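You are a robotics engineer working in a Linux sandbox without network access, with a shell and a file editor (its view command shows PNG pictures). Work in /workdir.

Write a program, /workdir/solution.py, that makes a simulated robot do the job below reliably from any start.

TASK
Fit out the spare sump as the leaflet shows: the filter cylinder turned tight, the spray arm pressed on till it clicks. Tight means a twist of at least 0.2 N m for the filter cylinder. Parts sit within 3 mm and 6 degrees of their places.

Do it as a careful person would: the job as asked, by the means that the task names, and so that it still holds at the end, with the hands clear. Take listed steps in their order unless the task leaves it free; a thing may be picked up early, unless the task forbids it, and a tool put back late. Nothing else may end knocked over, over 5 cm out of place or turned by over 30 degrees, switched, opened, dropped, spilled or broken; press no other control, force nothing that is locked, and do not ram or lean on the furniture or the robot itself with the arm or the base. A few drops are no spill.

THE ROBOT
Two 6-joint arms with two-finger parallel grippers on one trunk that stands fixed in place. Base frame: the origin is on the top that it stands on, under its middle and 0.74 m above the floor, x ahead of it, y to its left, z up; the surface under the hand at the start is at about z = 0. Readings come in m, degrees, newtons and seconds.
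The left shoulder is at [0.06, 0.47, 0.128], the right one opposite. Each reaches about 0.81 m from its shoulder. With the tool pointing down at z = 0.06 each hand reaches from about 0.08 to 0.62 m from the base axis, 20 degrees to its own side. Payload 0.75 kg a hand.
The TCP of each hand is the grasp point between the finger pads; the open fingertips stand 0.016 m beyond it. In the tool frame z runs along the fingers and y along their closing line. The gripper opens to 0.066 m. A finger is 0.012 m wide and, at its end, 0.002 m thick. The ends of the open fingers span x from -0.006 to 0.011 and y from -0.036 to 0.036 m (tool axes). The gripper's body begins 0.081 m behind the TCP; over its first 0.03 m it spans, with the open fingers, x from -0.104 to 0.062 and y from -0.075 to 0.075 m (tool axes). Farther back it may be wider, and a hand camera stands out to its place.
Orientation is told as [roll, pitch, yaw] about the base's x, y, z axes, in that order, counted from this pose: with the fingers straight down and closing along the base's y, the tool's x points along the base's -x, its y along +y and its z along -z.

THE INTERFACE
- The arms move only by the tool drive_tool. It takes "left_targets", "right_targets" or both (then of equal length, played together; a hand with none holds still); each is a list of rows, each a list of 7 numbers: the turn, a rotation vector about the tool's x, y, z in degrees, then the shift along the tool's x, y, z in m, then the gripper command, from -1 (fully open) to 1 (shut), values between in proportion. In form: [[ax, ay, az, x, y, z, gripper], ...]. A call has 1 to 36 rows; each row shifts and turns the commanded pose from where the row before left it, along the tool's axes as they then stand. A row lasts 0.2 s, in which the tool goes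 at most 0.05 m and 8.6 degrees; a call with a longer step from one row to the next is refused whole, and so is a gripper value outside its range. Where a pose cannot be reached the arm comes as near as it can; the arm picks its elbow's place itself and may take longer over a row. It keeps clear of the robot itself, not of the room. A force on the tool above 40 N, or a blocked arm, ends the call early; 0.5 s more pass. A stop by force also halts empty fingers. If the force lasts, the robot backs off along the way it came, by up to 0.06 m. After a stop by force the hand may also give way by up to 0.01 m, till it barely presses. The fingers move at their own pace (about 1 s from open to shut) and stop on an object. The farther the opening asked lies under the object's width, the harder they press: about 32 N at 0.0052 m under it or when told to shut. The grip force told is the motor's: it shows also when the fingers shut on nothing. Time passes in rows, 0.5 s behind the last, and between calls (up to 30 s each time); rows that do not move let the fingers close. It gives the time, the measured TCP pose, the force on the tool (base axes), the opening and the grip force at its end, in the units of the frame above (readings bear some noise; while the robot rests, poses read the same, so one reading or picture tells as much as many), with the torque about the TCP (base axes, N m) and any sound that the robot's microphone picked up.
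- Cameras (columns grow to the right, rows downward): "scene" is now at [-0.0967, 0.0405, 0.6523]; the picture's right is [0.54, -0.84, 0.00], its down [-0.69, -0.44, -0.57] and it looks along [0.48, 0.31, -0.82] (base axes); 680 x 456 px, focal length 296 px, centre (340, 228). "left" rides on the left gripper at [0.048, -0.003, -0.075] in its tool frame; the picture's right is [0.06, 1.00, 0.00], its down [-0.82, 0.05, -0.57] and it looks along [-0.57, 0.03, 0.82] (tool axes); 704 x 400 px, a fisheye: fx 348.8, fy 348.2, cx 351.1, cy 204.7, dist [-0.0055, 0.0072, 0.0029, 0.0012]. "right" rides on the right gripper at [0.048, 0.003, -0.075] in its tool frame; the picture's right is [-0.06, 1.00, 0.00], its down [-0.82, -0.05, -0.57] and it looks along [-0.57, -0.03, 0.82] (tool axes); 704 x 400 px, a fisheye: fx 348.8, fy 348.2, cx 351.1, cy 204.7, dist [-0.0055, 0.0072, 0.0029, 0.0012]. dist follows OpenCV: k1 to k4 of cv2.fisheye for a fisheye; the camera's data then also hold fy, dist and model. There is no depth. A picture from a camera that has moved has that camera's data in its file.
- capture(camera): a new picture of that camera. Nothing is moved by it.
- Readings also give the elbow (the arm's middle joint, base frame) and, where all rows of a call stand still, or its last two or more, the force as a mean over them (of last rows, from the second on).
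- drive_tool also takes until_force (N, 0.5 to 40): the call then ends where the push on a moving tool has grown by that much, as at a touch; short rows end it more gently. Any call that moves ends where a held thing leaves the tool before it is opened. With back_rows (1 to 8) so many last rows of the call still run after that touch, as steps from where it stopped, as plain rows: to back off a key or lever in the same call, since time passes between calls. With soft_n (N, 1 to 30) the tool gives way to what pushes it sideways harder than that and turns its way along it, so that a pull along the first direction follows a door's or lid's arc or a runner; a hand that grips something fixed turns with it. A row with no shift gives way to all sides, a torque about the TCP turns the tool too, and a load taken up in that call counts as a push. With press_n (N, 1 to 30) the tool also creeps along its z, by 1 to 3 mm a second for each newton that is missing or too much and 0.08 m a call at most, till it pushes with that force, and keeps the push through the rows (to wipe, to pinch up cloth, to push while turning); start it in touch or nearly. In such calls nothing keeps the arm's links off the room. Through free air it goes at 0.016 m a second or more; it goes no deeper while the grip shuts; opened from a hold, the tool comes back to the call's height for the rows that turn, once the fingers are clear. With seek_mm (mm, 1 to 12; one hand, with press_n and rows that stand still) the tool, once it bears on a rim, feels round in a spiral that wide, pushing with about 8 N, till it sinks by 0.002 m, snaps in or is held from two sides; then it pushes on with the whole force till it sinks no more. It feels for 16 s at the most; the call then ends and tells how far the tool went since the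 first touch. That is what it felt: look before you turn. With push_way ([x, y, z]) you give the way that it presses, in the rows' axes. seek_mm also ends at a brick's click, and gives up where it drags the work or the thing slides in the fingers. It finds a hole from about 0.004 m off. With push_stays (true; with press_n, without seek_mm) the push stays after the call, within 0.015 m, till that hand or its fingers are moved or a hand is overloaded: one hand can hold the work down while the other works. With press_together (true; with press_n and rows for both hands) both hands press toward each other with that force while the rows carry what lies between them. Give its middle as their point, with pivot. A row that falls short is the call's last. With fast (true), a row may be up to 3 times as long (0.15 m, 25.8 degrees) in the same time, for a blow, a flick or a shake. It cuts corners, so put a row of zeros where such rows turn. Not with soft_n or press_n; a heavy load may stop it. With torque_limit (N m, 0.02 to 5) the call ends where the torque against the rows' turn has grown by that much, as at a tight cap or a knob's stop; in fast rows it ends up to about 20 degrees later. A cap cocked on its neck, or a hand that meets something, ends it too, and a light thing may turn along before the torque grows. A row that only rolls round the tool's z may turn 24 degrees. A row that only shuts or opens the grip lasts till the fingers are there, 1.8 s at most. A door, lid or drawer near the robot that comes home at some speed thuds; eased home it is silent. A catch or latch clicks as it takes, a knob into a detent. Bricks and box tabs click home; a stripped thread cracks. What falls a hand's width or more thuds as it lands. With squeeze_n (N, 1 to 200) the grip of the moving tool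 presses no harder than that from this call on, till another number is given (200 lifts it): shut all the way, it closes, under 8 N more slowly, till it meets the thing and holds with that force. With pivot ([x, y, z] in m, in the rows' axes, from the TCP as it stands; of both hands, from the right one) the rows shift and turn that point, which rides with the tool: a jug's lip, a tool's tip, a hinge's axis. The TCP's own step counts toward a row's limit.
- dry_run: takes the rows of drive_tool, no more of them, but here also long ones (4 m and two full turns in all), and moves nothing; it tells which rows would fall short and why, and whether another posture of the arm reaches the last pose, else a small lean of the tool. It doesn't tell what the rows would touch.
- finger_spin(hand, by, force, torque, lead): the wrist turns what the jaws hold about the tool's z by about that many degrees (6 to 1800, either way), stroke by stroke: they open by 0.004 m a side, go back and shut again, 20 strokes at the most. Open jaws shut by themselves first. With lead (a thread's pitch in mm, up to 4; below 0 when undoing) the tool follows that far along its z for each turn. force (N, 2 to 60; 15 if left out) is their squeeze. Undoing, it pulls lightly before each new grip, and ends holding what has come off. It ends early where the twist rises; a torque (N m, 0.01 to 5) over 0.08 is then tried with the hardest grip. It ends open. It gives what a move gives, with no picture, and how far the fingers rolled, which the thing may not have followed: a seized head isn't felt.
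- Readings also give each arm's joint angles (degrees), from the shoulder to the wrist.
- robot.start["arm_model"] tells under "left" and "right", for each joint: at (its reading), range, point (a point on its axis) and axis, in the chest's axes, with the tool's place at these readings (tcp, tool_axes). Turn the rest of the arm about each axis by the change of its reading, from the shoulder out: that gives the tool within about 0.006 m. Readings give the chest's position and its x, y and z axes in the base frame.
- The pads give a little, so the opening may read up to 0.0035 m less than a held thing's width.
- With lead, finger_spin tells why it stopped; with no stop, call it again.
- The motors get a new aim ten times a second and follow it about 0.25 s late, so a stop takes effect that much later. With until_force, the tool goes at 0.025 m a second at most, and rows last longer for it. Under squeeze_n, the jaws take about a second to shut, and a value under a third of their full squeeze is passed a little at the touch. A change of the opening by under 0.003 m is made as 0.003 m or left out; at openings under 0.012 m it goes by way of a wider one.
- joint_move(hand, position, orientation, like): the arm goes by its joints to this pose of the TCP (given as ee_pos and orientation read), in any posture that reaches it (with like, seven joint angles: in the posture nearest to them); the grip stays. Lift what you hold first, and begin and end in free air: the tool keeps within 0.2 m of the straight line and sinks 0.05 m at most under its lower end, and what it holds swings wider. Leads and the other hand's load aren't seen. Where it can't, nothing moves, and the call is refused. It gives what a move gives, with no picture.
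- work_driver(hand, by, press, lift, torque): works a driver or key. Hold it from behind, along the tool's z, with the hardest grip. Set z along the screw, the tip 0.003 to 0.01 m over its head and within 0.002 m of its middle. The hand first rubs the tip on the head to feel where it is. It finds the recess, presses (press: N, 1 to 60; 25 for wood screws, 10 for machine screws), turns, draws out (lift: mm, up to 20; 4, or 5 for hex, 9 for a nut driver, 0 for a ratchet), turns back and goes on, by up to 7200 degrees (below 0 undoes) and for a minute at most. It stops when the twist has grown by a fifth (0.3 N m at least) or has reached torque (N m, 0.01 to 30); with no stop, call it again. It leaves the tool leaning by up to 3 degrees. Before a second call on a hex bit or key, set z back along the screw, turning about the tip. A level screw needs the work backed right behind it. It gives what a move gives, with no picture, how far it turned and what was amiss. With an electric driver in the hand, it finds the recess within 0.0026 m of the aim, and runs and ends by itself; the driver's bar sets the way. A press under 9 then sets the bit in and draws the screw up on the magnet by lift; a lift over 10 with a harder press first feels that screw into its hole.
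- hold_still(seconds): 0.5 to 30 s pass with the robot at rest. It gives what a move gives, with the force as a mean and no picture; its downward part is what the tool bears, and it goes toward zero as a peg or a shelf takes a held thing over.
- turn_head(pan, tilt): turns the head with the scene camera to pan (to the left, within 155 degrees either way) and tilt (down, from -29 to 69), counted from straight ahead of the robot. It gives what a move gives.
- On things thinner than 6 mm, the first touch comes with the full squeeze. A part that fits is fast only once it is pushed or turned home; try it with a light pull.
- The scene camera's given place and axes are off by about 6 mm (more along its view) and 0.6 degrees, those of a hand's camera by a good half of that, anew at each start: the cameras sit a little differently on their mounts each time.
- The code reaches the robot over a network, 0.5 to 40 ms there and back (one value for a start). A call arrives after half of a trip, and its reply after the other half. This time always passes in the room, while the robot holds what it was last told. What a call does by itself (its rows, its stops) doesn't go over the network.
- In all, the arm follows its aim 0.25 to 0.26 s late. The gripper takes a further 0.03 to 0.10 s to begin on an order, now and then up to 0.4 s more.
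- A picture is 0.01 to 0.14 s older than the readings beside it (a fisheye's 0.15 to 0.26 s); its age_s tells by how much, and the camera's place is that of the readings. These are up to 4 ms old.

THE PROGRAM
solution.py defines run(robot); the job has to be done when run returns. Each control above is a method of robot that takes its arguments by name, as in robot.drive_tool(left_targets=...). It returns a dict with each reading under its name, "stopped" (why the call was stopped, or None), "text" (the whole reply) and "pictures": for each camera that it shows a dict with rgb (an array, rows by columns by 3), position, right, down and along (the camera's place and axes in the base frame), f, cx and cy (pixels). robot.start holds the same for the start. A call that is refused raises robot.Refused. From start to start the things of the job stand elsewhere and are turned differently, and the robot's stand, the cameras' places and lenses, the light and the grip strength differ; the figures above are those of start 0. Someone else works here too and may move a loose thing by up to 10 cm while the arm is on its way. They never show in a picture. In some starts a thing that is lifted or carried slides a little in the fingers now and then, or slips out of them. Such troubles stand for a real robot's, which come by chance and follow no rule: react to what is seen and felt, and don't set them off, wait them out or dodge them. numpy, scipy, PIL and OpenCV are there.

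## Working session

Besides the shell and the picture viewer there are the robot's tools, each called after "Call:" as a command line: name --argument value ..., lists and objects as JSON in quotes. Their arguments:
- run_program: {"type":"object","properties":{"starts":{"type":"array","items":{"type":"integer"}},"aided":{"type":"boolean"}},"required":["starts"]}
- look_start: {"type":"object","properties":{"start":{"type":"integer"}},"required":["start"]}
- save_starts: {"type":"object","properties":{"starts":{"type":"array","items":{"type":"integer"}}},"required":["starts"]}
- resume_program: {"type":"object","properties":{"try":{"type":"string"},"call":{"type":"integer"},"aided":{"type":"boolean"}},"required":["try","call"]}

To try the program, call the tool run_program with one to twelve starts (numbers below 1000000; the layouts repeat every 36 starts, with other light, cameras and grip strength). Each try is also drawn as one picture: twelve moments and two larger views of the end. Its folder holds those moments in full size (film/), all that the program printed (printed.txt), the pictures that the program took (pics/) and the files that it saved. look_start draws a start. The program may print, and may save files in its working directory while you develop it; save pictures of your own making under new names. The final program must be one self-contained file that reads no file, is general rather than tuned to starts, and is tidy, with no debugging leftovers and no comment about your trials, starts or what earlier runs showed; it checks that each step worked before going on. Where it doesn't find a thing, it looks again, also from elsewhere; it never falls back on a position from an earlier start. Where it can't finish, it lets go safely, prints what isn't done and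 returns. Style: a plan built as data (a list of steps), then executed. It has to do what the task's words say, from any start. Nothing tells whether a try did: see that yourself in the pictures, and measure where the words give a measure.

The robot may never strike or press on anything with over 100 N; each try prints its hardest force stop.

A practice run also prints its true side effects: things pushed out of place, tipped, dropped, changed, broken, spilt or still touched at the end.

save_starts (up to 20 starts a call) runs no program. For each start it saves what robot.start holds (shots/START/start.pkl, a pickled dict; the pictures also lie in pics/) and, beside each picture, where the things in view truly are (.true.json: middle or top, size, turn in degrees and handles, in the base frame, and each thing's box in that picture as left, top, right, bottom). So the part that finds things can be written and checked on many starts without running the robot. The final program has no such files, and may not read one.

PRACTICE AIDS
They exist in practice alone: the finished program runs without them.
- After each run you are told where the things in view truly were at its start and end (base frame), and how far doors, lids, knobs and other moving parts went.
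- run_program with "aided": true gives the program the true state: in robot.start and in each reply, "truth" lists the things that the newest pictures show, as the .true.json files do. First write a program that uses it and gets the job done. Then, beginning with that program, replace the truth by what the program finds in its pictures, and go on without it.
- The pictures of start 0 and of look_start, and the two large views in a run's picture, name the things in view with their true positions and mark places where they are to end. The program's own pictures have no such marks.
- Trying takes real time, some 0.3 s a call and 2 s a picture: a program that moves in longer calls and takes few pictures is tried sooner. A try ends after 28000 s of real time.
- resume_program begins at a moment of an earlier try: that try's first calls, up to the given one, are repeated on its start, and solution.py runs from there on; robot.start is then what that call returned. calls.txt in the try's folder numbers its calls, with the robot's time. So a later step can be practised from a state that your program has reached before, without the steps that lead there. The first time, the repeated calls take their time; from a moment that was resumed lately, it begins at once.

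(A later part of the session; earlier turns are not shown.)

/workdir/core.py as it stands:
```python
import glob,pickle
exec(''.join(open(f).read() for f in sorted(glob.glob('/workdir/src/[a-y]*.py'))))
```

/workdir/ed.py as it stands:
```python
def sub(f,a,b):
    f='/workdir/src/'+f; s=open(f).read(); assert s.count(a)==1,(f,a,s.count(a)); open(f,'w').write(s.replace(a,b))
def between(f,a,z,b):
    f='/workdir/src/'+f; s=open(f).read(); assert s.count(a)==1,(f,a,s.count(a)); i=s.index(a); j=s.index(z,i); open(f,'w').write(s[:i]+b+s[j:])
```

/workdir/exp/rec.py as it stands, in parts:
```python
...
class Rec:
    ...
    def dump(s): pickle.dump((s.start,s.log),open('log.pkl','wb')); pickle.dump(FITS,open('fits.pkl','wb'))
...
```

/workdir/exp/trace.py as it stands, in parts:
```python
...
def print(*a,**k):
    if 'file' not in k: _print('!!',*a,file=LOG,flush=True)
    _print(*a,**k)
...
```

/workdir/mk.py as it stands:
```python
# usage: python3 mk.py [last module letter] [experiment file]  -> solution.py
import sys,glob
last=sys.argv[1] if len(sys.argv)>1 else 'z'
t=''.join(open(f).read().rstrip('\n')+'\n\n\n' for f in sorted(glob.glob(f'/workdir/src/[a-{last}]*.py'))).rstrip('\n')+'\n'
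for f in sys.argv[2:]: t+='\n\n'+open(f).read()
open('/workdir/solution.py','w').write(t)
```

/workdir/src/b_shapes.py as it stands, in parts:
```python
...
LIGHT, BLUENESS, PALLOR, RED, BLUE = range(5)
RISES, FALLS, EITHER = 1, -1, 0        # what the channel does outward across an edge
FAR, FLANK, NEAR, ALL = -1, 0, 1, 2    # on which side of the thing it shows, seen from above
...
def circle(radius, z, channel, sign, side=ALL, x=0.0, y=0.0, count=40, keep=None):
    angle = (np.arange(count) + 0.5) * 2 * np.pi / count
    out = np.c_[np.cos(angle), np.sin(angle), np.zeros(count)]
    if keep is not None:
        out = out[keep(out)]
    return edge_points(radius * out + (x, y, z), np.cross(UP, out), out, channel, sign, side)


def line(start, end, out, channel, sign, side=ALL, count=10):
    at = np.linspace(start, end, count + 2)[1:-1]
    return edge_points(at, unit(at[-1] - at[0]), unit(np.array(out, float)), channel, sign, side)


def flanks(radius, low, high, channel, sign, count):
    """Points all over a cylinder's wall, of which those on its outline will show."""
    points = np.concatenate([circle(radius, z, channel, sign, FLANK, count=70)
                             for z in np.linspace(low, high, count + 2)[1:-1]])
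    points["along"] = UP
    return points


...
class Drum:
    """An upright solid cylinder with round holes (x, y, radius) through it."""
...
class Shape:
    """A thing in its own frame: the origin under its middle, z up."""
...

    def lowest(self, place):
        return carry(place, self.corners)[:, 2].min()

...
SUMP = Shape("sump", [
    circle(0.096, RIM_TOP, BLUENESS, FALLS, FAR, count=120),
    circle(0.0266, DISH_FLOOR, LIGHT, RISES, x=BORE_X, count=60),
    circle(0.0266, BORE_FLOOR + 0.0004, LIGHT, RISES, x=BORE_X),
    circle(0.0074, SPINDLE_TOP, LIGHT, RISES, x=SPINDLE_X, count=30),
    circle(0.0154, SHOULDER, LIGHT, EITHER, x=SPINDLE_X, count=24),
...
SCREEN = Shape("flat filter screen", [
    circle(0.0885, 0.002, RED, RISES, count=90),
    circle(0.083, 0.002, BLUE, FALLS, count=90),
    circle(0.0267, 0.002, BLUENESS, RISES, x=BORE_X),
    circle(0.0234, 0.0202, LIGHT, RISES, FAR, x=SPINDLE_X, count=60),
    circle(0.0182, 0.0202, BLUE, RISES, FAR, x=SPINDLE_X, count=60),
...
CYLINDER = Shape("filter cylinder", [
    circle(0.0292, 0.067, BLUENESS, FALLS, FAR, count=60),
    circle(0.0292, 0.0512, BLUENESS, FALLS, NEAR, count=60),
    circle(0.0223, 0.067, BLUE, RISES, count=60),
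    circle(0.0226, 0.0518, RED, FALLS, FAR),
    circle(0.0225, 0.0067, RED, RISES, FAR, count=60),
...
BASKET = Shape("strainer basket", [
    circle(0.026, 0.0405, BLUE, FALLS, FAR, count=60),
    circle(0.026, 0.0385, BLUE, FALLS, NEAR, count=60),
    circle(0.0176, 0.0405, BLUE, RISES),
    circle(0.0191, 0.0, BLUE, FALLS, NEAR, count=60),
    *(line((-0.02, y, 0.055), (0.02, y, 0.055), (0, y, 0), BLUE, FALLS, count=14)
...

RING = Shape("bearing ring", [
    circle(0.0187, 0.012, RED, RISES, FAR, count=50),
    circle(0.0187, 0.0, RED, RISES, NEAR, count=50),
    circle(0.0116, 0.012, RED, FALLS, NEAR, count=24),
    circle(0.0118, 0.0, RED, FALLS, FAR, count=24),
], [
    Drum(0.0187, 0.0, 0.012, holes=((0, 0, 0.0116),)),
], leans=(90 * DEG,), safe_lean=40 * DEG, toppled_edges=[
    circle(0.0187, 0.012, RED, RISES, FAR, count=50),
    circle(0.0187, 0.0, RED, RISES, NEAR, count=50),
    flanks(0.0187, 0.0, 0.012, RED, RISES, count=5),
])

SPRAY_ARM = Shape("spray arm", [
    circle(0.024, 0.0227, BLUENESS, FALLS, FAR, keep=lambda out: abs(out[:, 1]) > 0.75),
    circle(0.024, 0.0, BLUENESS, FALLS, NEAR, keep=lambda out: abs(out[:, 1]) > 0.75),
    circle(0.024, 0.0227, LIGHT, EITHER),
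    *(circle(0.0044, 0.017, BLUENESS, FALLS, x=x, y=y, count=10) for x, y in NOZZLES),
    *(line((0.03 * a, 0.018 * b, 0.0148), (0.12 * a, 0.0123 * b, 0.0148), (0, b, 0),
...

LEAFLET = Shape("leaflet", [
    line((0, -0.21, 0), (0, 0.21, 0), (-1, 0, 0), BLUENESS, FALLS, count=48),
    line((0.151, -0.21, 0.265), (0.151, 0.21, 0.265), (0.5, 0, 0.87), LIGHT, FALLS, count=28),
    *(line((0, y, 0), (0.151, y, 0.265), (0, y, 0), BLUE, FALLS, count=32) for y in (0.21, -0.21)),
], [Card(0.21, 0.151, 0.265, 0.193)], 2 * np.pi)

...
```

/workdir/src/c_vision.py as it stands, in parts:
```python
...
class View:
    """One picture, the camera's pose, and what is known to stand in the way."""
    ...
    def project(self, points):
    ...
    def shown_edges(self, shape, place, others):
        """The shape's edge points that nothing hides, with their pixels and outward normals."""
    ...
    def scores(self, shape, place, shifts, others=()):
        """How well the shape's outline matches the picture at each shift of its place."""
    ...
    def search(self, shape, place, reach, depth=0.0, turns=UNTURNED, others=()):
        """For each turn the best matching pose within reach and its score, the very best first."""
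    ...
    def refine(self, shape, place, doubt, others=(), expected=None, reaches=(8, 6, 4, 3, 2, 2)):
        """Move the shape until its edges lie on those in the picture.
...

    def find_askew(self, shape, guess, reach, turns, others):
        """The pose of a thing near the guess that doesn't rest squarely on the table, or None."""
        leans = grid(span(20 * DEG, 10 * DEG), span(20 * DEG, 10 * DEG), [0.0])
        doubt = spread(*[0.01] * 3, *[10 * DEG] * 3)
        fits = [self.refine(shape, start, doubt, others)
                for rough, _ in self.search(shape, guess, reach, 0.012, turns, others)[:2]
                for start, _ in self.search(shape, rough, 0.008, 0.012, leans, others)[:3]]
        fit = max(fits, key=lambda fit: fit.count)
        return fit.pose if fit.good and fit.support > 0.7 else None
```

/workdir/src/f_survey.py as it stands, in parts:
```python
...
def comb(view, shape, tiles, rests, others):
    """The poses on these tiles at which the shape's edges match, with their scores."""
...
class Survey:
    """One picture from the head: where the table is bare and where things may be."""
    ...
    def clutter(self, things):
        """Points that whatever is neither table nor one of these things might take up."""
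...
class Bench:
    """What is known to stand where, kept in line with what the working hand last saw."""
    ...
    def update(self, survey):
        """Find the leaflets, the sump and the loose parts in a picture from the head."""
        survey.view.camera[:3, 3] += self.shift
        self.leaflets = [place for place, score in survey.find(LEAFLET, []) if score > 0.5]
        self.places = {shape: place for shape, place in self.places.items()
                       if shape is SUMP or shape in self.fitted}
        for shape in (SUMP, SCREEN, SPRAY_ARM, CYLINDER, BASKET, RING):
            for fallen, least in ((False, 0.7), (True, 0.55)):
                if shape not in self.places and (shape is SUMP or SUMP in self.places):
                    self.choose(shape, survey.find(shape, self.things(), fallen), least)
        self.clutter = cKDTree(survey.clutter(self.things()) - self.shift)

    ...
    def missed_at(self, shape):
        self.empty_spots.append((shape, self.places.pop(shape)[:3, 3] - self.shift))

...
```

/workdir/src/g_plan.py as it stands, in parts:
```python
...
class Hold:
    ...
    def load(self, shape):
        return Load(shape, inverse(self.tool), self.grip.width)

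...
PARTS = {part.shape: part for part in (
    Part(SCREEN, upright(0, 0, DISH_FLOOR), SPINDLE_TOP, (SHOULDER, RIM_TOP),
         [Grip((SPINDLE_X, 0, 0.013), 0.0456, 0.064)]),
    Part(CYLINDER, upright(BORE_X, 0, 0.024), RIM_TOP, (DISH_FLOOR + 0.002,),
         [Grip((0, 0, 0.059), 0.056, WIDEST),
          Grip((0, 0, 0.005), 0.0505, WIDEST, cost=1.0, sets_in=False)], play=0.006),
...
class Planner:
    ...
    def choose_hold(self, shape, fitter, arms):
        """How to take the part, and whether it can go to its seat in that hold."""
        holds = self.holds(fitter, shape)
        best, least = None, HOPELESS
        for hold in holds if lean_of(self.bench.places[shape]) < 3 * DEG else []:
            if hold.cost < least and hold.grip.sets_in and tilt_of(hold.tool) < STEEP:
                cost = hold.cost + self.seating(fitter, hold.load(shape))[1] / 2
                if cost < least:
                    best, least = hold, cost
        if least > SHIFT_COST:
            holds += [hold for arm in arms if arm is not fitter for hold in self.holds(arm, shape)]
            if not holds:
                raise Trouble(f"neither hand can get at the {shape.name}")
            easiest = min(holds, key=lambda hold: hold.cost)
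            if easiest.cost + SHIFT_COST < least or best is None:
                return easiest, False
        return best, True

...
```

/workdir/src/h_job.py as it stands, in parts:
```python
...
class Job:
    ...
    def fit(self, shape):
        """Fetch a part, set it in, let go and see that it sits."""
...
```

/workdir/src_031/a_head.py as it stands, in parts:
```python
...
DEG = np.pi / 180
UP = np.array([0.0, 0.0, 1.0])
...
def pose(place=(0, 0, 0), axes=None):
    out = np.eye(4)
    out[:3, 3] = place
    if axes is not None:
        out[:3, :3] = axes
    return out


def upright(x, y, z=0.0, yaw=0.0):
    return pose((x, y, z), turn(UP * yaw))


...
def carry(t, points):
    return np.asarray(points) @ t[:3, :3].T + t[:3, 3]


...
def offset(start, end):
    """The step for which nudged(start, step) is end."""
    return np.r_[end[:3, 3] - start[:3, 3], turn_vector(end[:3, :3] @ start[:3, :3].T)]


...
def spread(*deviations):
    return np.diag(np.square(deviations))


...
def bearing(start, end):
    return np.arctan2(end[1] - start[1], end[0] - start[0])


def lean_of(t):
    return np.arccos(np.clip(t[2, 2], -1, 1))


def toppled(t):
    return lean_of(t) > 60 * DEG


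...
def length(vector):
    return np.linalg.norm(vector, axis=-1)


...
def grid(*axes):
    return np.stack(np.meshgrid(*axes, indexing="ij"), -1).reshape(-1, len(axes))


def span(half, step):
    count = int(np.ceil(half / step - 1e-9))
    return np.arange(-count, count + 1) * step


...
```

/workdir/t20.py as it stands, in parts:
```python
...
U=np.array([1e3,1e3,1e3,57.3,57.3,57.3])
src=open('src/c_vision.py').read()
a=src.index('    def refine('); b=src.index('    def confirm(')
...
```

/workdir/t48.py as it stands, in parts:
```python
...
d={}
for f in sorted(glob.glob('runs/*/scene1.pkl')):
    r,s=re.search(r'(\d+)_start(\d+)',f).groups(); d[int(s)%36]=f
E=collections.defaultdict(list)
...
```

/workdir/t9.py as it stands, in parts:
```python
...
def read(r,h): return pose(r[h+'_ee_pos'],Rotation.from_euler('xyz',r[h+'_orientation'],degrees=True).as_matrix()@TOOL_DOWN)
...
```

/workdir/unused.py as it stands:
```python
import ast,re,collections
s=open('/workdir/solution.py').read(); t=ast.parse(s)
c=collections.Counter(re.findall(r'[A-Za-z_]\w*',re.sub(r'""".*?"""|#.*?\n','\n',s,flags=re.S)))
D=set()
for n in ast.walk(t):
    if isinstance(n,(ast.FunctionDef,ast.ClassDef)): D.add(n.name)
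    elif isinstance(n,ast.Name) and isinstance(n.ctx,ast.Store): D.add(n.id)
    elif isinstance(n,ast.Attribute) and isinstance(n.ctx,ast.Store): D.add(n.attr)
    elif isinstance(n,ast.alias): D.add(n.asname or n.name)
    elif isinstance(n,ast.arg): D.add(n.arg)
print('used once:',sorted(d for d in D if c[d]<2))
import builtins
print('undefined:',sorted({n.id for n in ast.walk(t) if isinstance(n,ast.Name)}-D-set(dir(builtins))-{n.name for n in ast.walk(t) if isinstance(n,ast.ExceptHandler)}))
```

```bash
cd /workdir && cat > t49.py <<'E'
from core import *
SH={s.name:s for s in PARTS}; SH['sump']=SUMP
L,P,C=pickle.load(open('bench/14.pkl','rb')); ims=[]
for run in ('026_start14','025_start14','022_start14'):
    p=pickle.load(open(f'runs/{run}/scene1.pkl','rb')); v=View(p); others=[(LEAFLET,q) for q in L]
    true=upright(.622-.006,-.327+.004); c=v.project(true[:3,3]).astype(int); Z=14
    im=cv2.resize((255*(p['rgb'][c[1]-15:c[1]+15,c[0]-15:c[0]+15,::-1]/255)**.6).astype(np.uint8),None,fx=Z,fy=Z,interpolation=cv2.INTER_CUBIC)
    for pl,col in ((true,(0,255,0)),(P['bearing ring'],(0,0,255))):
        e,px,n=v.shown_edges(RING,pl,others)
        for u,w in (px-c+15.5)*Z: cv2.circle(im,(int(u),int(w)),2,col,-1)
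        print(run,len(e),v.scores(RING,pl,np.zeros((1,3)),others),v.scores(RING,pl,np.zeros((1,3))))
    ims.append(im)
cv2.imwrite('v/a.png',np.hstack(ims))
E
timeout 400 python3 t49.py 2>&1 | tail -8 | cut -c1-200
```

```text
026_start14 68 [0.63239099] [0.63239099]
026_start14 59 [0.93650794] [0.93650794]
025_start14 68 [0.62921555] [0.62921555]
025_start14 59 [0.93650794] [0.93650794]
022_start14 68 [0.63214931] [0.63214931]
022_start14 59 [0.93650794] [0.93650794]
```

View /workdir/v/a.png

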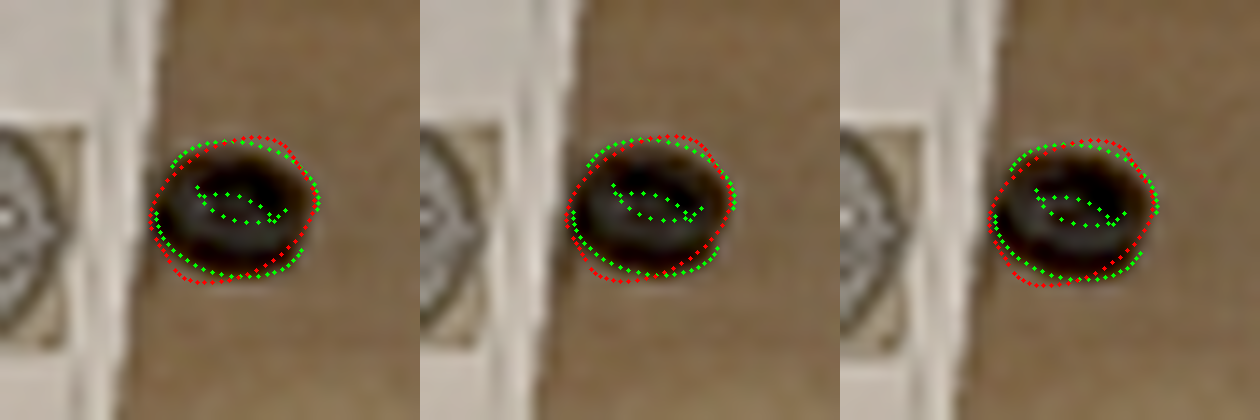

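```bash
cd /workdir && cat t39.py | head -40; cat t36.py | head -30; grep -l "HOLD bearing ring.*z\[ *-\?[3-9][0-9]\|HOLD bearing ring.* -\?[3-9][0-9]\.[0-9]*\] yaw" runs/0[23]*/log.txt; python3 - <<'E'
import pickle,numpy as np
for k in range(36):
    try: L,P,C=pickle.load(open(f'/workdir/bench/{k}.pkl','rb'))
    except: continue
    for n,p in P.items():
        if p[2,2]<.9: print(k,n)
E
```

```text
# fallen parts: rank of the true place
from core import *
import re,time,sys
C=[]
for d in sorted(glob.glob('runs/02[789]_start*')+glob.glob('runs/03*_start*')):
    L=open(d+'/log.txt').read().split('\n'); calls=open(d+'/calls.txt').read().split('\n'); k=0
    n=0
    for l in L:
        if 'SURVEY' in l: n+=1
        m=re.match(r'LANDED (filter cylinder|strainer basket) \(\d+, (\[.*?\]), \S+, (\d+)\)',l)
        if m and int(m[3])>20: C.append((d,n,CYLINDER if 'cyl' in m[1] else BASKET,np.array(eval(m[2])),int(m[3])))
for d,n,sh,true,tilt in C[int(sys.argv[1])::2]:
    b=Bench(); b.update(Survey(pickle.load(open(d+'/scene1.pkl','rb'))))
    b.fitted=[SCREEN,CYLINDER][:1+(sh is BASKET)]
    for s in b.fitted: b.places[s]=b.places[SUMP]@PARTS[s].seat
    sv=Survey(pickle.load(open(f'{d}/scene{n}.pkl','rb'))); got=[]
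    ch=b.choose; b.choose=lambda s,f,l: (got.append(f) if s is sh else 0,ch(s,f,l))
    b.update(sv); p=b.places.get(sh); mid=lambda p: carry(p,UP*sh.height/2)
    print(d[5:],sh.name[-4:],true,tilt,'->',None if p is None else (round(length(mid(p)-true)*1e3),int(lean_of(p)/DEG)),[(round(float(sc),2),round(length(mid(p)-true)*1e3),int(lean_of(p)/DEG)) for p,sc in got[-1][:4]],flush=True)
# first-survey regression against the true places
from core import *
import json,time,sys,os
for d in sorted(glob.glob('runs/030_start*'))[int(sys.argv[1])::2]:
    s=int(d.split('start')[1])
    T={}
    for c in ('scene','left','right'):
        j=json.load(open(f'shots/{s}/pics/000_{c}.true.json'))
        for t in (j if isinstance(j,list) else j.get('things',j.get('truth'))):
            if isinstance(t,dict) and 'name' in t: T[t['name'].replace('short ','')]=t
    b=Bench(); t0=time.process_time(); b.update(Survey(pickle.load(open(d+'/scene1.pkl','rb')))); t0=time.process_time()-t0
    out=[]
    for sh in (SUMP,SCREEN,SPRAY_ARM,CYLINDER,BASKET,RING):
        tr=[v for k,v in T.items() if sh.name in k]
        p=b.places.get(sh)
        out.append(sh.name[-4:]+(':MISSING' if p is None else ':?' if not tr else ':%.0f%s'%(1e3*length(p[:2,3]-tr[0]['centre'][:2]),'T' if toppled(p) else '')))
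    print(d[5:],'%.0fs'%t0,len(b.leaflets),' '.join(out),flush=True)
runs/030_start11/log.txt
runs/030_start5/log.txt
14 bearing ring
```

```bash
cd /workdir && for s in 11 5; do grep -n -E "LANDED bearing|SURVEY|HOLD bearing" runs/030_start$s/log.txt | cut -c1-230 | sed 's/(.leaf[^)]*),//g' | head -12; ls runs/030_start$s/scene*; done; grep -h "LANDED bearing" runs/0*/log.txt | cut -c1-100
```

```text
2: #5 SURVEY [   ('sump', 328, -110, -90), ('scre', 341, 88, -60), ('arm', 277, -261, 175), ('cyli', 500, -363, 0), ('bask', 377, -358, -57), ('ring', 265, -368, 
39: #43 HOLD bearing ring right direct=True w0.0365 z0.01 yaw105 tilt-6 cost0.2 at [ 255.7 -373.7    0. ] z[0. 0.] yaw0.0
62: #66 SURVEY [   ('sump', 316, -120, -90), ('scre', 329, 80, -66), ('arm', 181, -261, 160), ('cyli', 488, -372, 0), ('bask', 365, -367, -48), ('ring', 323, -386
63:LANDED bearing ring (66, [0.332, -0.385, 0.006], 145.0, 0) now 66 found [ 323.2 -385.5    0. ] z[0. 0.] yaw0.0
64: #66 HOLD bearing ring right direct=True w0.0365 z0.01 yaw30 tilt-0 cost0.1 at [ 323.2 -385.5    0. ] z[0. 0.] yaw0.0
86: #89 SURVEY [   ('sump', 319, -118, -90), ('scre', 332, 80, -60), ('arm', 187, -260, 158), ('cyli', 491, -369, 0), ('bask', 371, -367, -57), ('ring', 343, -370
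87:LANDED bearing ring (89, [0.34, -0.372, 0.018], 107.0, 90) now 89 found [ 343.1 -370.3   18.6] z[-56.4  -9.9] yaw-80.0
88: #89 HOLD bearing ring right direct=False w0.0365 z0.01 yaw10 tilt6 cost12.6 at [ 343.1 -370.3   18.6] z[-56.4  -9.9] yaw-80.0
93: #92 HOLD bearing ring right direct=False w0.0365 z0.01 yaw18 tilt6 cost12.7 at [ 328.9 -372.    18.6] z[-54.6 -17.4] yaw-72.3
116: #120 HOLD bearing ring right direct=False w0.0365 z0.01 yaw30 tilt-0 cost12.1 at [ 406.6 -279.    18.6] z[-49.6 -28.6] yaw-60.0
139: #149 HOLD bearing ring right direct=False w0.0365 z0.01 yaw30 tilt-0 cost12.1 at [ 406.1 -276.7   18.6] z[-49.6 -28.8] yaw-59.9
144: #152 HOLD bearing ring right direct=False w0.0365 z0.01 yaw56 tilt-0 cost12.1 at [ 396.7 -282.5   18.6] z[32.1 47.4] yaw145.9
runs/030_start11/scene1.pkl
runs/030_start11/scene2.pkl
runs/030_start11/scene3.pkl
runs/030_start11/scene4.pkl
runs/030_start11/scene5.pkl
runs/030_start11/scene6.pkl
runs/030_start11/scene7.pkl
runs/030_start11/scene8.pkl
2: #5 SURVEY [  ('sump', 328, 234, -90), ('scre', 269, 464, -84), ('arm', 367, 73, -1), ('cyli', 463, -41, 0), ('bask', 349, -23, -83), ('ring', 202, -31, 0)]
39: #42 HOLD bearing ring left direct=True w0.0365 z0.01 yaw150 tilt-0 cost0.1 at [191.9 -23.3   0. ] z[0. 0.] yaw0.0
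61: #64 SURVEY [  ('sump', 322, 238, -90), ('scre', 264, 465, -84), ('arm', 183, 77, 169), ('cyli', 457, -36, 0), ('bask', 340, -23, 96), ('ring', 215, 0, 0)]
62:LANDED bearing ring (64, [0.217, -0.002, 0.006], -39.0, 0) now 64 found [214.8   0.    0. ] z[0. 0.] yaw0.0
63: #64 HOLD bearing ring left direct=True w0.0365 z0.01 yaw90 tilt-0 cost0.0 at [214.8   0.    0. ] z[0. 0.] yaw0.0
86: #89 SURVEY [  ('sump', 322, 237, -90), ('scre', 264, 465, -90), ('arm', 181, 76, 169), ('cyli', 457, -36, 0), ('bask', 340, -23, 96), ('ring', 201, 8, 34)]
87:LANDED bearing ring (89, [0.208, 0.004, 0.019], -136.0, 90) now 89 found [201.2   7.5  18.6] z[ 32.  -47.5] yaw34.0
88: #89 HOLD bearing ring right direct=False w0.0365 z0.01 yaw124 tilt0 cost12.0 at [201.2   7.5  18.6] z[ 32.  -47.5] yaw34.0
93: #92 HOLD bearing ring right direct=False w0.0365 z0.01 yaw-37 tilt-45 cost12.0 at [212.2  -4.9  18.6] z[ 45.8 -34.4] yaw53.1
111: #112 HOLD bearing ring right direct=False w0.0365 z0.01 yaw135 tilt-0 cost12.1 at [207.6   6.8  18.6] z[ 40.4 -40.6] yaw44.9
116: #116 HOLD bearing ring right direct=False w0.0365 z0.01 yaw168 tilt52 cost11.7 at [216.3  -1.4  18.6] z[ 56.  -11.9] yaw78.0
121: #119 HOLD bearing ring right direct=False w0.0365 z0.01 yaw135 tilt-0 cost12.1 at [209.1   7.1  18.6] z[ 40.6 -40.4] yaw45.1
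runs/030_start5/scene1.pkl
runs/030_start5/scene2.pkl
runs/030_start5/scene3.pkl
runs/030_start5/scene4.pkl
runs/030_start5/scene5.pkl
LANDED bearing ring (387, [0.531, -0.299, 0.006], -51.0, 0) now 387 found [ 544.5 -306.6    0. ] z[0
LANDED bearing ring (297, [0.294, -0.323, 0.006], -158.0, 0) now 297 found [ 293.2 -316.6    0. ] z[
LANDED bearing ring (320, [0.383, -0.216, 0.006], -3.0, 180) now 320 found [ 380.  -208.9    0. ] z[
LANDED bearing ring (258, [0.185, -0.31, 0.006], -99.0, 0) now 258 found [ 182.6 -320.     0. ] z[0.
LANDED bearing ring (281, [0.205, -0.308, 0.006], -95.0, 0) now 281 found [ 199.6 -313.2    0. ] z[0
LANDED bearing ring (414, [0.149, 0.034, 0.006], -107.0, 0) now 414 found [160.2  37.5   0. ] z[0. 0
LANDED bearing ring (442, [0.117, 0.041, 0.006], -157.0, 180) now 442 found [122.6  42.2   0. ] z[0.
LANDED bearing ring (497, [0.252, -0.009, 0.006], -41.0, 0) now 497 found [248.8  -5.2   0. ] z[0. 0
LANDED bearing ring (528, [0.203, 0.026, 0.019], -124.0, 90) now 528 found None
LANDED bearing ring (353, [0.204, -0.029, 0.006], -23.0, 0) now 353 found [198.8 -30.3   0. ] z[0. 0
LANDED bearing ring (381, [0.201, -0.043, 0.006], 27.0, 180) now 381 found [192.6 -46.5   0. ] z[0. 
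LANDED bearing ring (65, [0.392, -0.4, 0.006], 37.0, 0) now 65 found [ 398.5 -392.6    0. ] z[0. 0.]
LANDED bearing ring (88, [0.374, -0.411, 0.006], 41.0, 0) now 88 found [ 376.3 -403.7    0. ] z[0. 0
LANDED bearing ring (113, [0.409, -0.368, 0.006], 77.0, 0) now 113 found [ 408.6 -362.9    0. ] z[0.
LANDED bearing ring (137, [0.438, -0.283, 0.006], 88.0, 0) now 137 found [ 434.4 -272.9    0. ] z[0.
LANDED bearing ring (66, [0.332, -0.385, 0.006], 145.0, 0) now 66 found [ 323.2 -385.5    0. ] z[0. 
LANDED bearing ring (89, [0.34, -0.372, 0.018], 107.0, 90) now 89 found [ 343.1 -370.3   18.6] z[-56
LANDED bearing ring (64, [0.217, -0.002, 0.006], -39.0, 0) now 64 found [214.8   0.    0. ] z[0. 0.]
LANDED bearing ring (89, [0.208, 0.004, 0.019], -136.0, 90) now 89 found [201.2   7.5  18.6] z[ 32. 
LANDED bearing ring (106, [0.139, -0.02, 0.006], 48.0, 0) now 106 found [137.1 -23.3   0. ] z[0. 0.]
LANDED bearing ring (130, [0.141, -0.024, 0.006], -134.0, 180) now 130 found [131.3 -23.3   0. ] z[0
LANDED bearing ring (156, [0.139, -0.017, 0.006], -118.0, 0) now 156 found [131.3 -17.5   0. ] z[0. 
LANDED bearing ring (181, [0.135, -0.038, 0.006], 107.0, 180) now 181 found [125.4 -40.8   0. ] z[0.
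```

```bash
cd /workdir && cat > t50.py <<'E'
from core import *
base=RING.toppled_edges.copy()
for name,edges in (('outer',base),('holes',np.concatenate([RING.edges,flanks(0.0187,0,0.012,RED,RISES,count=5)]))):
    RING.toppled_edges=edges
    for f,t in (('026_start14/scene1',(.616,-.323)),('030_start11/scene3',(.343,-.37)),('030_start5/scene3',(.203,.005)),('030_start11/scene2',(.323,-.385)),('030_start5/scene2',(.215,0)),('031_start104/scene1',(.46,-.336)),('031_start108/scene1',(.488,.16))):
        v=View(pickle.load(open(f'runs/{f}.pkl','rb')))
        out=[]
        for r in RING.rests:
            p,sc=comb(v,RING,[np.r_[t,0]],[r],[])[0]; out.append((round(float(sc),2),round(1e3*length(p[:2,3]-t)),round(np.degrees(bearing((0,0),p[:2,2])))%180))
        print(name,f,out)
E
timeout 400 python3 t50.py 2>&1 | tail -14 | cut -c1-200
```

```text
outer 026_start14/scene1 [(0.67, 7, 0), (0.94, 15, 166)]
outer 030_start11/scene3 [(0.61, 15, 0), (0.94, 11, 10)]
outer 030_start5/scene3 [(0.43, 22, 0), (0.94, 4, 132)]
outer 030_start11/scene2 [(0.81, 17, 0), (0.94, 18, 144)]
outer 030_start5/scene2 [(0.88, 7, 0), (0.84, 7, 176)]
outer 031_start104/scene1 [(0.78, 0, 0), (0.94, 11, 162)]
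outer 031_start108/scene1 [(0.8, 0, 0), (0.94, 7, 0)]
holes 026_start14/scene1 [(0.67, 7, 0), (0.75, 21, 98)]
holes 030_start11/scene3 [(0.61, 15, 0), (0.83, 11, 18)]
holes 030_start5/scene3 [(0.43, 22, 0), (0.92, 6, 132)]
holes 030_start11/scene2 [(0.81, 17, 0), (0.83, 20, 148)]
holes 030_start5/scene2 [(0.88, 7, 0), (0.7, 7, 166)]
holes 031_start104/scene1 [(0.78, 0, 0), (0.83, 8, 154)]
holes 031_start108/scene1 [(0.8, 0, 0), (0.81, 15, 6)]
```

```bash
cd /workdir && cat > e1.py <<'E'
from ed import *
between('b_shapes.py','LEAFLET = Shape(','], [Card','''LEAFLET = Shape("leaflet", [
    line((0, -0.21, 0), (0, 0.21, 0), (-1, 0, 0), BLUENESS, FALLS, count=24),
    line((0.151, -0.21, 0.265), (0.151, 0.21, 0.265), (0.5, 0, 0.87), LIGHT, FALLS, count=14),
    *(line((0, y, 0), (0.151, y, 0.265), (0, y, 0), BLUE, FALLS, count=16) for y in (0.21, -0.21)),
''')
between('b_shapes.py','RING = Shape(','SPRAY_ARM = Shape','''RING = Shape("bearing ring", [
    circle(0.0187, 0.012, RED, RISES, FAR, count=50),
    circle(0.0187, 0.0, RED, RISES, NEAR, count=50),
    circle(0.0116, 0.012, RED, FALLS, NEAR, count=24),
    circle(0.0118, 0.0, RED, FALLS, FAR, count=24),
], [
    Drum(0.0187, 0.0, 0.012, holes=((0, 0, 0.0116),)),
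], leans=(90 * DEG,), safe_lean=40 * DEG, toppled_edges=[
    circle(0.0187, 0.012, RED, RISES, FAR, count=50),
    circle(0.0187, 0.0, RED, RISES, NEAR, count=50),
    circle(0.0116, 0.012, RED, FALLS, NEAR, count=24),
    circle(0.0118, 0.0, RED, FALLS, FAR, count=24),
    flanks(0.0187, 0.0, 0.012, RED, RISES, count=5),
])

''')
sub('f_survey.py','''            for fallen, least in ((False, 0.7), (True, 0.55)):
''','''            sure = 0.55 if shape is RING else 0.7    # only a hand can tell how the ring rests
            for fallen, least in ((False, sure), (True, 0.55)):
''')
between('c_vision.py','    def find_askew','        fit = max(fits','''    def find_askew(self, shape, guess, reach, turns, others):
        """The pose of a thing near the guess that doesn't rest as it was thought to, or None."""
        rough = self.search(shape, guess, reach, 0.012, turns, others)[:2]
        spot = pose(carry(guess, UP * shape.height / 2) * (1, 1, 0))
        for rest in shape.rests if shape.leans else []:
            headings = shape.headings(rest, 10 * DEG)
            rough += self.search(shape, spot @ rest, reach, 0.012, headings, others)[:1]
        leans = grid(span(20 * DEG, 10 * DEG), span(20 * DEG, 10 * DEG), [0.0])
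        doubt = spread(*[0.01] * 3, *[10 * DEG] * 3)
        fits = [self.refine(shape, start, doubt, others) for place, _ in rough
                for start, _ in self.search(shape, place, 0.008, 0.012, leans, others)[:3]]
''')
sub('g_plan.py','''            if not holds:
''','''            if not holds:
                self.bench.missed_at(shape)
''')
E
python3 e1.py; cat > t51.py <<'E'
# the hand sorts out a wrong idea of how a part rests; and finds nothing where nothing is
from fitsio import *
import re,time
def first(run,pat,k=0):
    L=open(f'runs/{run}/log.txt').read(); pos=[m.start() for m in re.finditer(pat,L)][k]
    return load(run)[int(re.search(r'\n +d(\d+) ',L[pos:]).group(1))]
def test(run,pat,k,rests,shift=(0,0,0)):
    tag,v,items=first(run,pat,k); sh,p,others=items[0]
    mid=carry(p,UP*sh.height/2)
    for r in rests:
        g=pose(mid*(1,1,0)+(.008,-.008,0)+shift)@upright(0,0,0,.5)@sh.rests[r]; t=time.time()
        q=v.find_askew(sh,g,0.035,sh.headings(g,10*DEG),others)
        print(run,tag[-12:],f'lean{lean_of(p)/DEG:.0f} guess{r}',shift,None if q is None else (round(length(carry(q,UP*sh.height/2)-mid)*1e3),round(lean_of(q)/DEG)),f'{time.time()-t:.0f}s',flush=True)
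test('026_start14','HOLD bearing',0,[1]); test('031_start104','HOLD bearing',0,[1]); test('031_start104','HOLD bearing',0,[0,1],(0.0,0.075,0))
test('030_start11','HOLD bearing',2,[0]); test('030_start5','HOLD bearing',2,[0])
test('031_start104','HOLD strainer',0,[1]); test('031_start104','HOLD filter cyl',0,[1,2]); test('031_start104','HOLD filter cyl',0,[0],(.09,0,0)); test('031_start108','HOLD strainer',0,[0],(0,.09,0))
E
export OMP_NUM_THREADS=1 OPENBLAS_NUM_THREADS=1; timeout 500 python3 t51.py 2>&1 | tail -20 | cut -c1-200
```

```text
026_start14 ng ring 0.89 lean0 guess1 (0, 0, 0) (1, 116) 2s
031_start104 ng ring 0.94 lean0 guess1 (0, 0, 0) (0, 1) 3s
031_start104 ng ring 0.94 lean0 guess0 (0.0, 0.075, 0) None 2s
031_start104 ng ring 0.94 lean0 guess1 (0.0, 0.075, 0) None 3s
030_start11 ng ring 0.98 lean90 guess0 (0, 0, 0) None 1s
030_start5 ng ring 1.00 lean90 guess0 (0, 0, 0) (0, 90) 2s
031_start104  basket 0.92 lean0 guess1 (0, 0, 0) (0, 0) 2s
031_start104 ylinder 0.93 lean0 guess1 (0, 0, 0) (0, 0) 3s
031_start104 ylinder 0.93 lean0 guess2 (0, 0, 0) (0, 0) 2s
031_start104 ylinder 0.93 lean0 guess0 (0.09, 0, 0) None 2s
031_start108  basket 0.85 lean0 guess0 (0, 0.09, 0) None 4s
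```

```bash
cd /workdir && cat > e1.py <<'E'
from ed import *
sub('c_vision.py',"        fit = max(fits, key=lambda fit: fit.count)\n        return fit.pose if fit.good and","        fit = max(fits, key=lambda fit: fit.count * np.cos(shape.off_rest(fit.pose)) ** 4)\n        return fit.pose if fit.good and")
sub('b_shapes.py',"    def lowest(self, place):",'''    def off_rest(self, place):
        return min(abs(lean_of(place) - lean) for lean in (0.0, *self.leans))

    def lowest(self, place):''')
E
python3 e1.py; cat > t52.py <<'E'
from fitsio import *
ims=[]
for run in ('030_start11','030_start5'):
    for i,(tag,v,items) in enumerate(load(run)):
        sh,p,others=items[0]
        if sh is RING and toppled(p) and len(ims)<12:
            f=v.refine(sh,p,spread(.003,.003,.002,.02,.02,.2),others); print(run,i,tag[-4:],'->',round(f.support,2),f.count,(offset(p,f.pose)*np.array([1e3]*3+[57]*3)).round(1))
            c=np.clip(v.project(carry(p,UP*.006)).astype(int),70,(630,330)); im=np.ascontiguousarray(v.rgb[c[1]-70:c[1]+70,c[0]-70:c[0]+70,::-1]).astype(np.uint8); im=cv2.resize(im,None,fx=1.5,fy=1.5)
            e,px,n=v.shown_edges(sh,f.pose,others)
            for u,w in (px-c+70.5)*1.5: cv2.circle(im,(int(u),int(w)),1,(0,255,0),-1)
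            ims.append(im)
cv2.imwrite('v/a.png',np.vstack([np.hstack(ims[:6]),np.hstack(ims[6:12])]))
E
export OMP_NUM_THREADS=1 OPENBLAS_NUM_THREADS=1; timeout 500 python3 t52.py 2>&1 | tail -14 | cut -c1-200;  timeout 500 python3 t51.py 2>&1 | head -6 | cut -c1-200
```

```text
030_start11 16 0.98 -> 0.83 57 [ 0.1  0.  -0.3 -0.   0.1 -0. ]
030_start11 17 1.00 -> 0.79 41 [ 0.1  0.  -0.3  0.  -0.1 -0.1]
030_start11 18 0.98 -> 0.81 59 [ 0.   0.  -0.1 -0.   0.1  0. ]
030_start11 19 1.00 -> 0.81 61 [-0.  -0.   0.1  0.  -0.1 -0. ]
030_start11 20 0.97 -> 0.83 44 [ 0.1  0.  -0.1 -0.1  0.2 -0.1]
030_start11 21 1.00 -> 0.77 43 [ 0.   0.  -0.  -0.   0.  -0.2]
030_start11 22 1.00 -> 0.84 58 [-0.1 -0.   0.2  0.  -0.  -0. ]
030_start11 23 1.00 -> 0.84 58 [-0.  -0.   0.1  0.  -0.   0. ]
030_start11 24 1.00 -> 0.84 59 [ 0.  0. -0. -0.  0.  0.]
030_start11 25 1.00 -> 0.74 40 [ 0.  0. -0. -0.  0. -0.]
030_start11 26 1.00 -> 0.7 38 [ 0.  0. -0. -0.  0.  0.]
030_start11 27 1.00 -> 0.84 58 [ 0.1  0.  -0.3 -0.1  0.1 -0. ]
026_start14 ng ring 0.89 lean0 guess1 (0, 0, 0) (1, 1) 2s
031_start104 ng ring 0.94 lean0 guess1 (0, 0, 0) (0, 1) 3s
031_start104 ng ring 0.94 lean0 guess0 (0.0, 0.075, 0) None 2s
031_start104 ng ring 0.94 lean0 guess1 (0.0, 0.075, 0) None 3s
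030_start11 ng ring 0.98 lean90 guess0 (0, 0, 0) None 2s
030_start5 ng ring 1.00 lean90 guess0 (0, 0, 0) (0, 90) 2s
```

View /workdir/v/a.png

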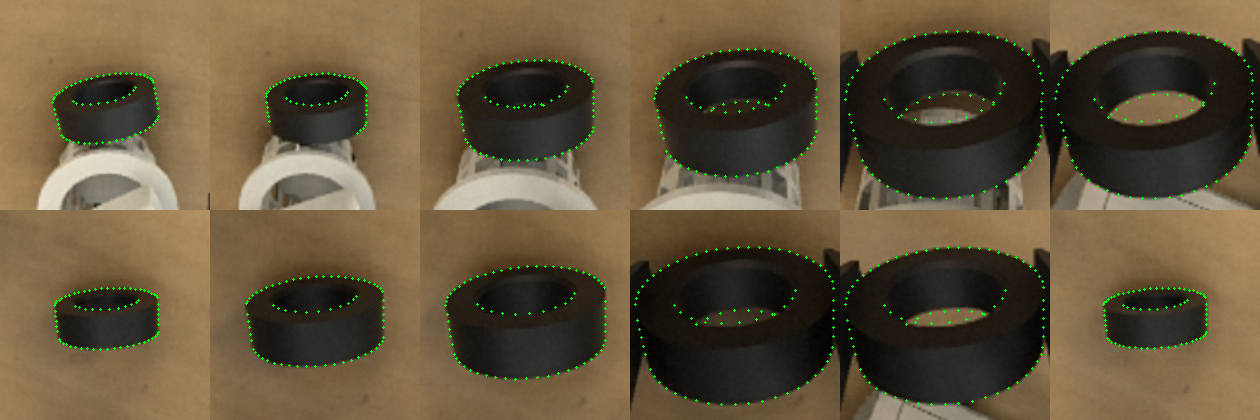

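```bash
cd /workdir && cat > e1.py <<'E'
from ed import *
sub('b_shapes.py','''    circle(0.0116, 0.012, RED, FALLS, NEAR, count=24),
    circle(0.0118, 0.0, RED, FALLS, FAR, count=24),
    flanks(''','''    flanks(''')
E
python3 e1.py; export OMP_NUM_THREADS=1 OPENBLAS_NUM_THREADS=1; timeout 500 python3 t51.py 2>&1 | head -6 | cut -c1-200; cat > t53.py <<'E'
# first-survey regression over every saved first survey
from core import *
import json,time,sys,re
seen={}
for f in sorted(glob.glob('runs/*/scene1.pkl')): seen[int(re.search(r'start(\d+)',f).group(1))]=f
for s,f in sorted(seen.items())[int(sys.argv[1])::2]:
    T={}
    for g in glob.glob(f'shots/{s%36}/pics/*.true.json'): T.update({x['name'].replace('short ',''):x for x in json.load(open(g))['things']})
    b=Bench(); t0=time.process_time(); b.update(Survey(pickle.load(open(f,'rb')))); t0=time.process_time()-t0
    out=[]
    for sh in (SUMP,SCREEN,SPRAY_ARM,CYLINDER,BASKET,RING):
        tr=T.get(sh.name); p=b.places.get(sh)
        out.append(sh.name[-4:]+(':MISSING' if p is None else (':?' if not tr else ':%.0f'%(1e3*length(p[:2,3]-tr['centre'][:2])))+'T'*int(toppled(p))))
    print(s,'%.0fs'%t0,len(b.leaflets),' '.join(out),flush=True)
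    if SUMP in b.places: pickle.dump((b.leaflets,{sh.name:p for sh,p in b.places.items()},b.clutter.data),open(f'bench/{s%36}.pkl','wb'))
E
(python3 t53.py 0 > o1.txt 2>&1 & python3 t53.py 1 > o2.txt 2>&1; wait); cat o1.txt o2.txt | sort -n | cut -c1-100
```

```text
026_start14 ng ring 0.89 lean0 guess1 (0, 0, 0) (1, 1) 2s
031_start104 ng ring 0.94 lean0 guess1 (0, 0, 0) (0, 1) 3s
031_start104 ng ring 0.94 lean0 guess0 (0.0, 0.075, 0) None 2s
031_start104 ng ring 0.94 lean0 guess1 (0.0, 0.075, 0) None 3s
030_start11 ng ring 0.98 lean90 guess0 (0, 0, 0) (1, 90) 1s
030_start5 ng ring 1.00 lean90 guess0 (0, 0, 0) (0, 90) 2s
0 14s 2 sump:? reen:7  arm:6 nder:7 sket:5 ring:5
1 15s 3 sump:? reen:13  arm:10 nder:4 sket:12 ring:8
2 16s 3 sump:? reen:10  arm:14 nder:18 sket:23 ring:18
3 15s 2 sump:? reen:13  arm:7 nder:8 sket:6 ring:7
4 15s 3 sump:? reen:16  arm:18 nder:19 sket:19 ring:19
5 17s 2 sump:? reen:7  arm:8 nder:8 sket:6 ring:5
6 13s 3 sump:? reen:11  arm:7 nder:8 sket:9 ring:10
7 13s 2 sump:? reen:8  arm:5 nder:9 sket:7 ring:9
8 15s 3 sump:? reen:25  arm:21 nder:20 sket:22 ring:25
9 14s 3 sump:? reen:7  arm:4 nder:4 sket:6 ring:6
10 17s 3 sump:? reen:10  arm:10 nder:11 sket:10 ring:11
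11 18s 3 sump:? reen:11  arm:11 nder:7 sket:10 ring:12
12 16s 3 sump:? reen:4  arm:0 nder:5 sket:2 ring:2
13 15s 3 sump:? reen:10  arm:8 nder:19 sket:15 ring:10
14 14s 3 sump:? reen:7  arm:5 nder:9 sket:7 ring:10
15 17s 2 sump:? reen:11  arm:11 nder:11 sket:10 ring:7
16 17s 3 sump:? reen:8  arm:5 nder:11 sket:10 ring:5
17 15s 3 sump:? reen:6  arm:15 nder:20 sket:16 ring:12
18 18s 2 sump:? reen:15  arm:14 nder:13 sket:12 ring:15
19 20s 2 sump:? reen:15  arm:12 nder:8 sket:12 ring:10
20 17s 2 sump:? reen:18  arm:12 nder:6 sket:8 ring:9
21 17s 3 sump:? reen:10  arm:18 nder:26 sket:14 ring:19
23 20s 3 sump:? reen:15  arm:11 nder:22 sket:15 ring:10
24 18s 3 sump:? reen:2  arm:5 nder:13 sket:9 ring:7
25 19s 3 sump:? reen:1  arm:7 nder:6 sket:7 ring:6
26 19s 2 sump:? reen:3  arm:4 nder:5 sket:3 ring:5
27 16s 3 sump:? reen:6  arm:10 nder:16 sket:13 ring:7
28 16s 3 sump:? reen:8  arm:3 nder:9 sket:9 ring:3
29 16s 2 sump:? reen:14  arm:11 nder:12 sket:8 ring:8
30 18s 3 sump:? reen:8  arm:11 nder:16 sket:21 ring:15
31 18s 2 sump:? reen:7  arm:5 nder:6 sket:6 ring:6
32 15s 3 sump:? reen:23  arm:14 nder:15 sket:21 ring:17
33 20s 3 sump:? reen:11  arm:13 nder:12 sket:14 ring:13
34 17s 2 sump:? reen:8  arm:7 nder:12 sket:9 ring:5
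35 14s 3 sump:? reen:9  arm:13 nder:12 sket:15 ring:15
100 14s 3 sump:? reen:10  arm:1 nder:7 sket:3 ring:4
101 17s 2 sump:? reen:11  arm:10 nder:15 sket:13 ring:10
102 15s 3 sump:? reen:8  arm:10 nder:9 sket:12 ring:11
103 14s 2 sump:? reen:13  arm:8 nder:8 sket:14 ring:7
104 15s 3 sump:? reen:6  arm:9 nder:11 sket:9 ring:11
105 19s 3 sump:? reen:3  arm:7 nder:4 sket:9 ring:6
106 16s 2 sump:? reen:13  arm:6 nder:10 sket:5 ring:5
107 18s 3 sump:? reen:11  arm:9 nder:6 sket:5 ring:7
108 14s 2 sump:? reen:11  arm:14 nder:16 sket:13 ring:12
109 15s 3 sump:? reen:3  arm:4 nder:2 sket:4 ring:4
110 15s 3 sump:? reen:11  arm:10 nder:13 sket:11 ring:11
111 13s 2 sump:? reen:12  arm:11 nder:10 sket:12 ring:9
```

```bash
cd /workdir && export OMP_NUM_THREADS=1 OPENBLAS_NUM_THREADS=1; timeout 300 python3 plansim.py 14 0 2>&1 | tail -12 | cut -c1-160; python3 mk.py && python3 unused.py; python3 mk.py z exp/trace.py
```

```text
14 27s [] ['g ring:r w36 y30 t12 c7.2']
      g ring route right min -2 pt64 at 45/46 ends 31 -2 load0
      g ring move right min -2 pt62 at 2/3 ends -1 -2 load0
      g ring move right min -1 pt62 at 0/2 ends -1 0 load0
      g ring move right min 0 pt73 at 0/1 ends 0 0 load0
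      g ring move right min -5 pt15 at 2/3 ends -0 -5 load0
      g ring move right min -12 pt15 at 2/3 ends -7 -12 load0
      g ring move right min -12 pt15 at 0/1 ends -12 -12 load0
      g ring move right min -8 pt15 at 0/6 ends -8 -2 load1
      g ring route right min -1 pt73 at 0/80 ends -1 25 load1
hand pts 146 fingers 100
used once: ['__post_init__']
undefined: []
```

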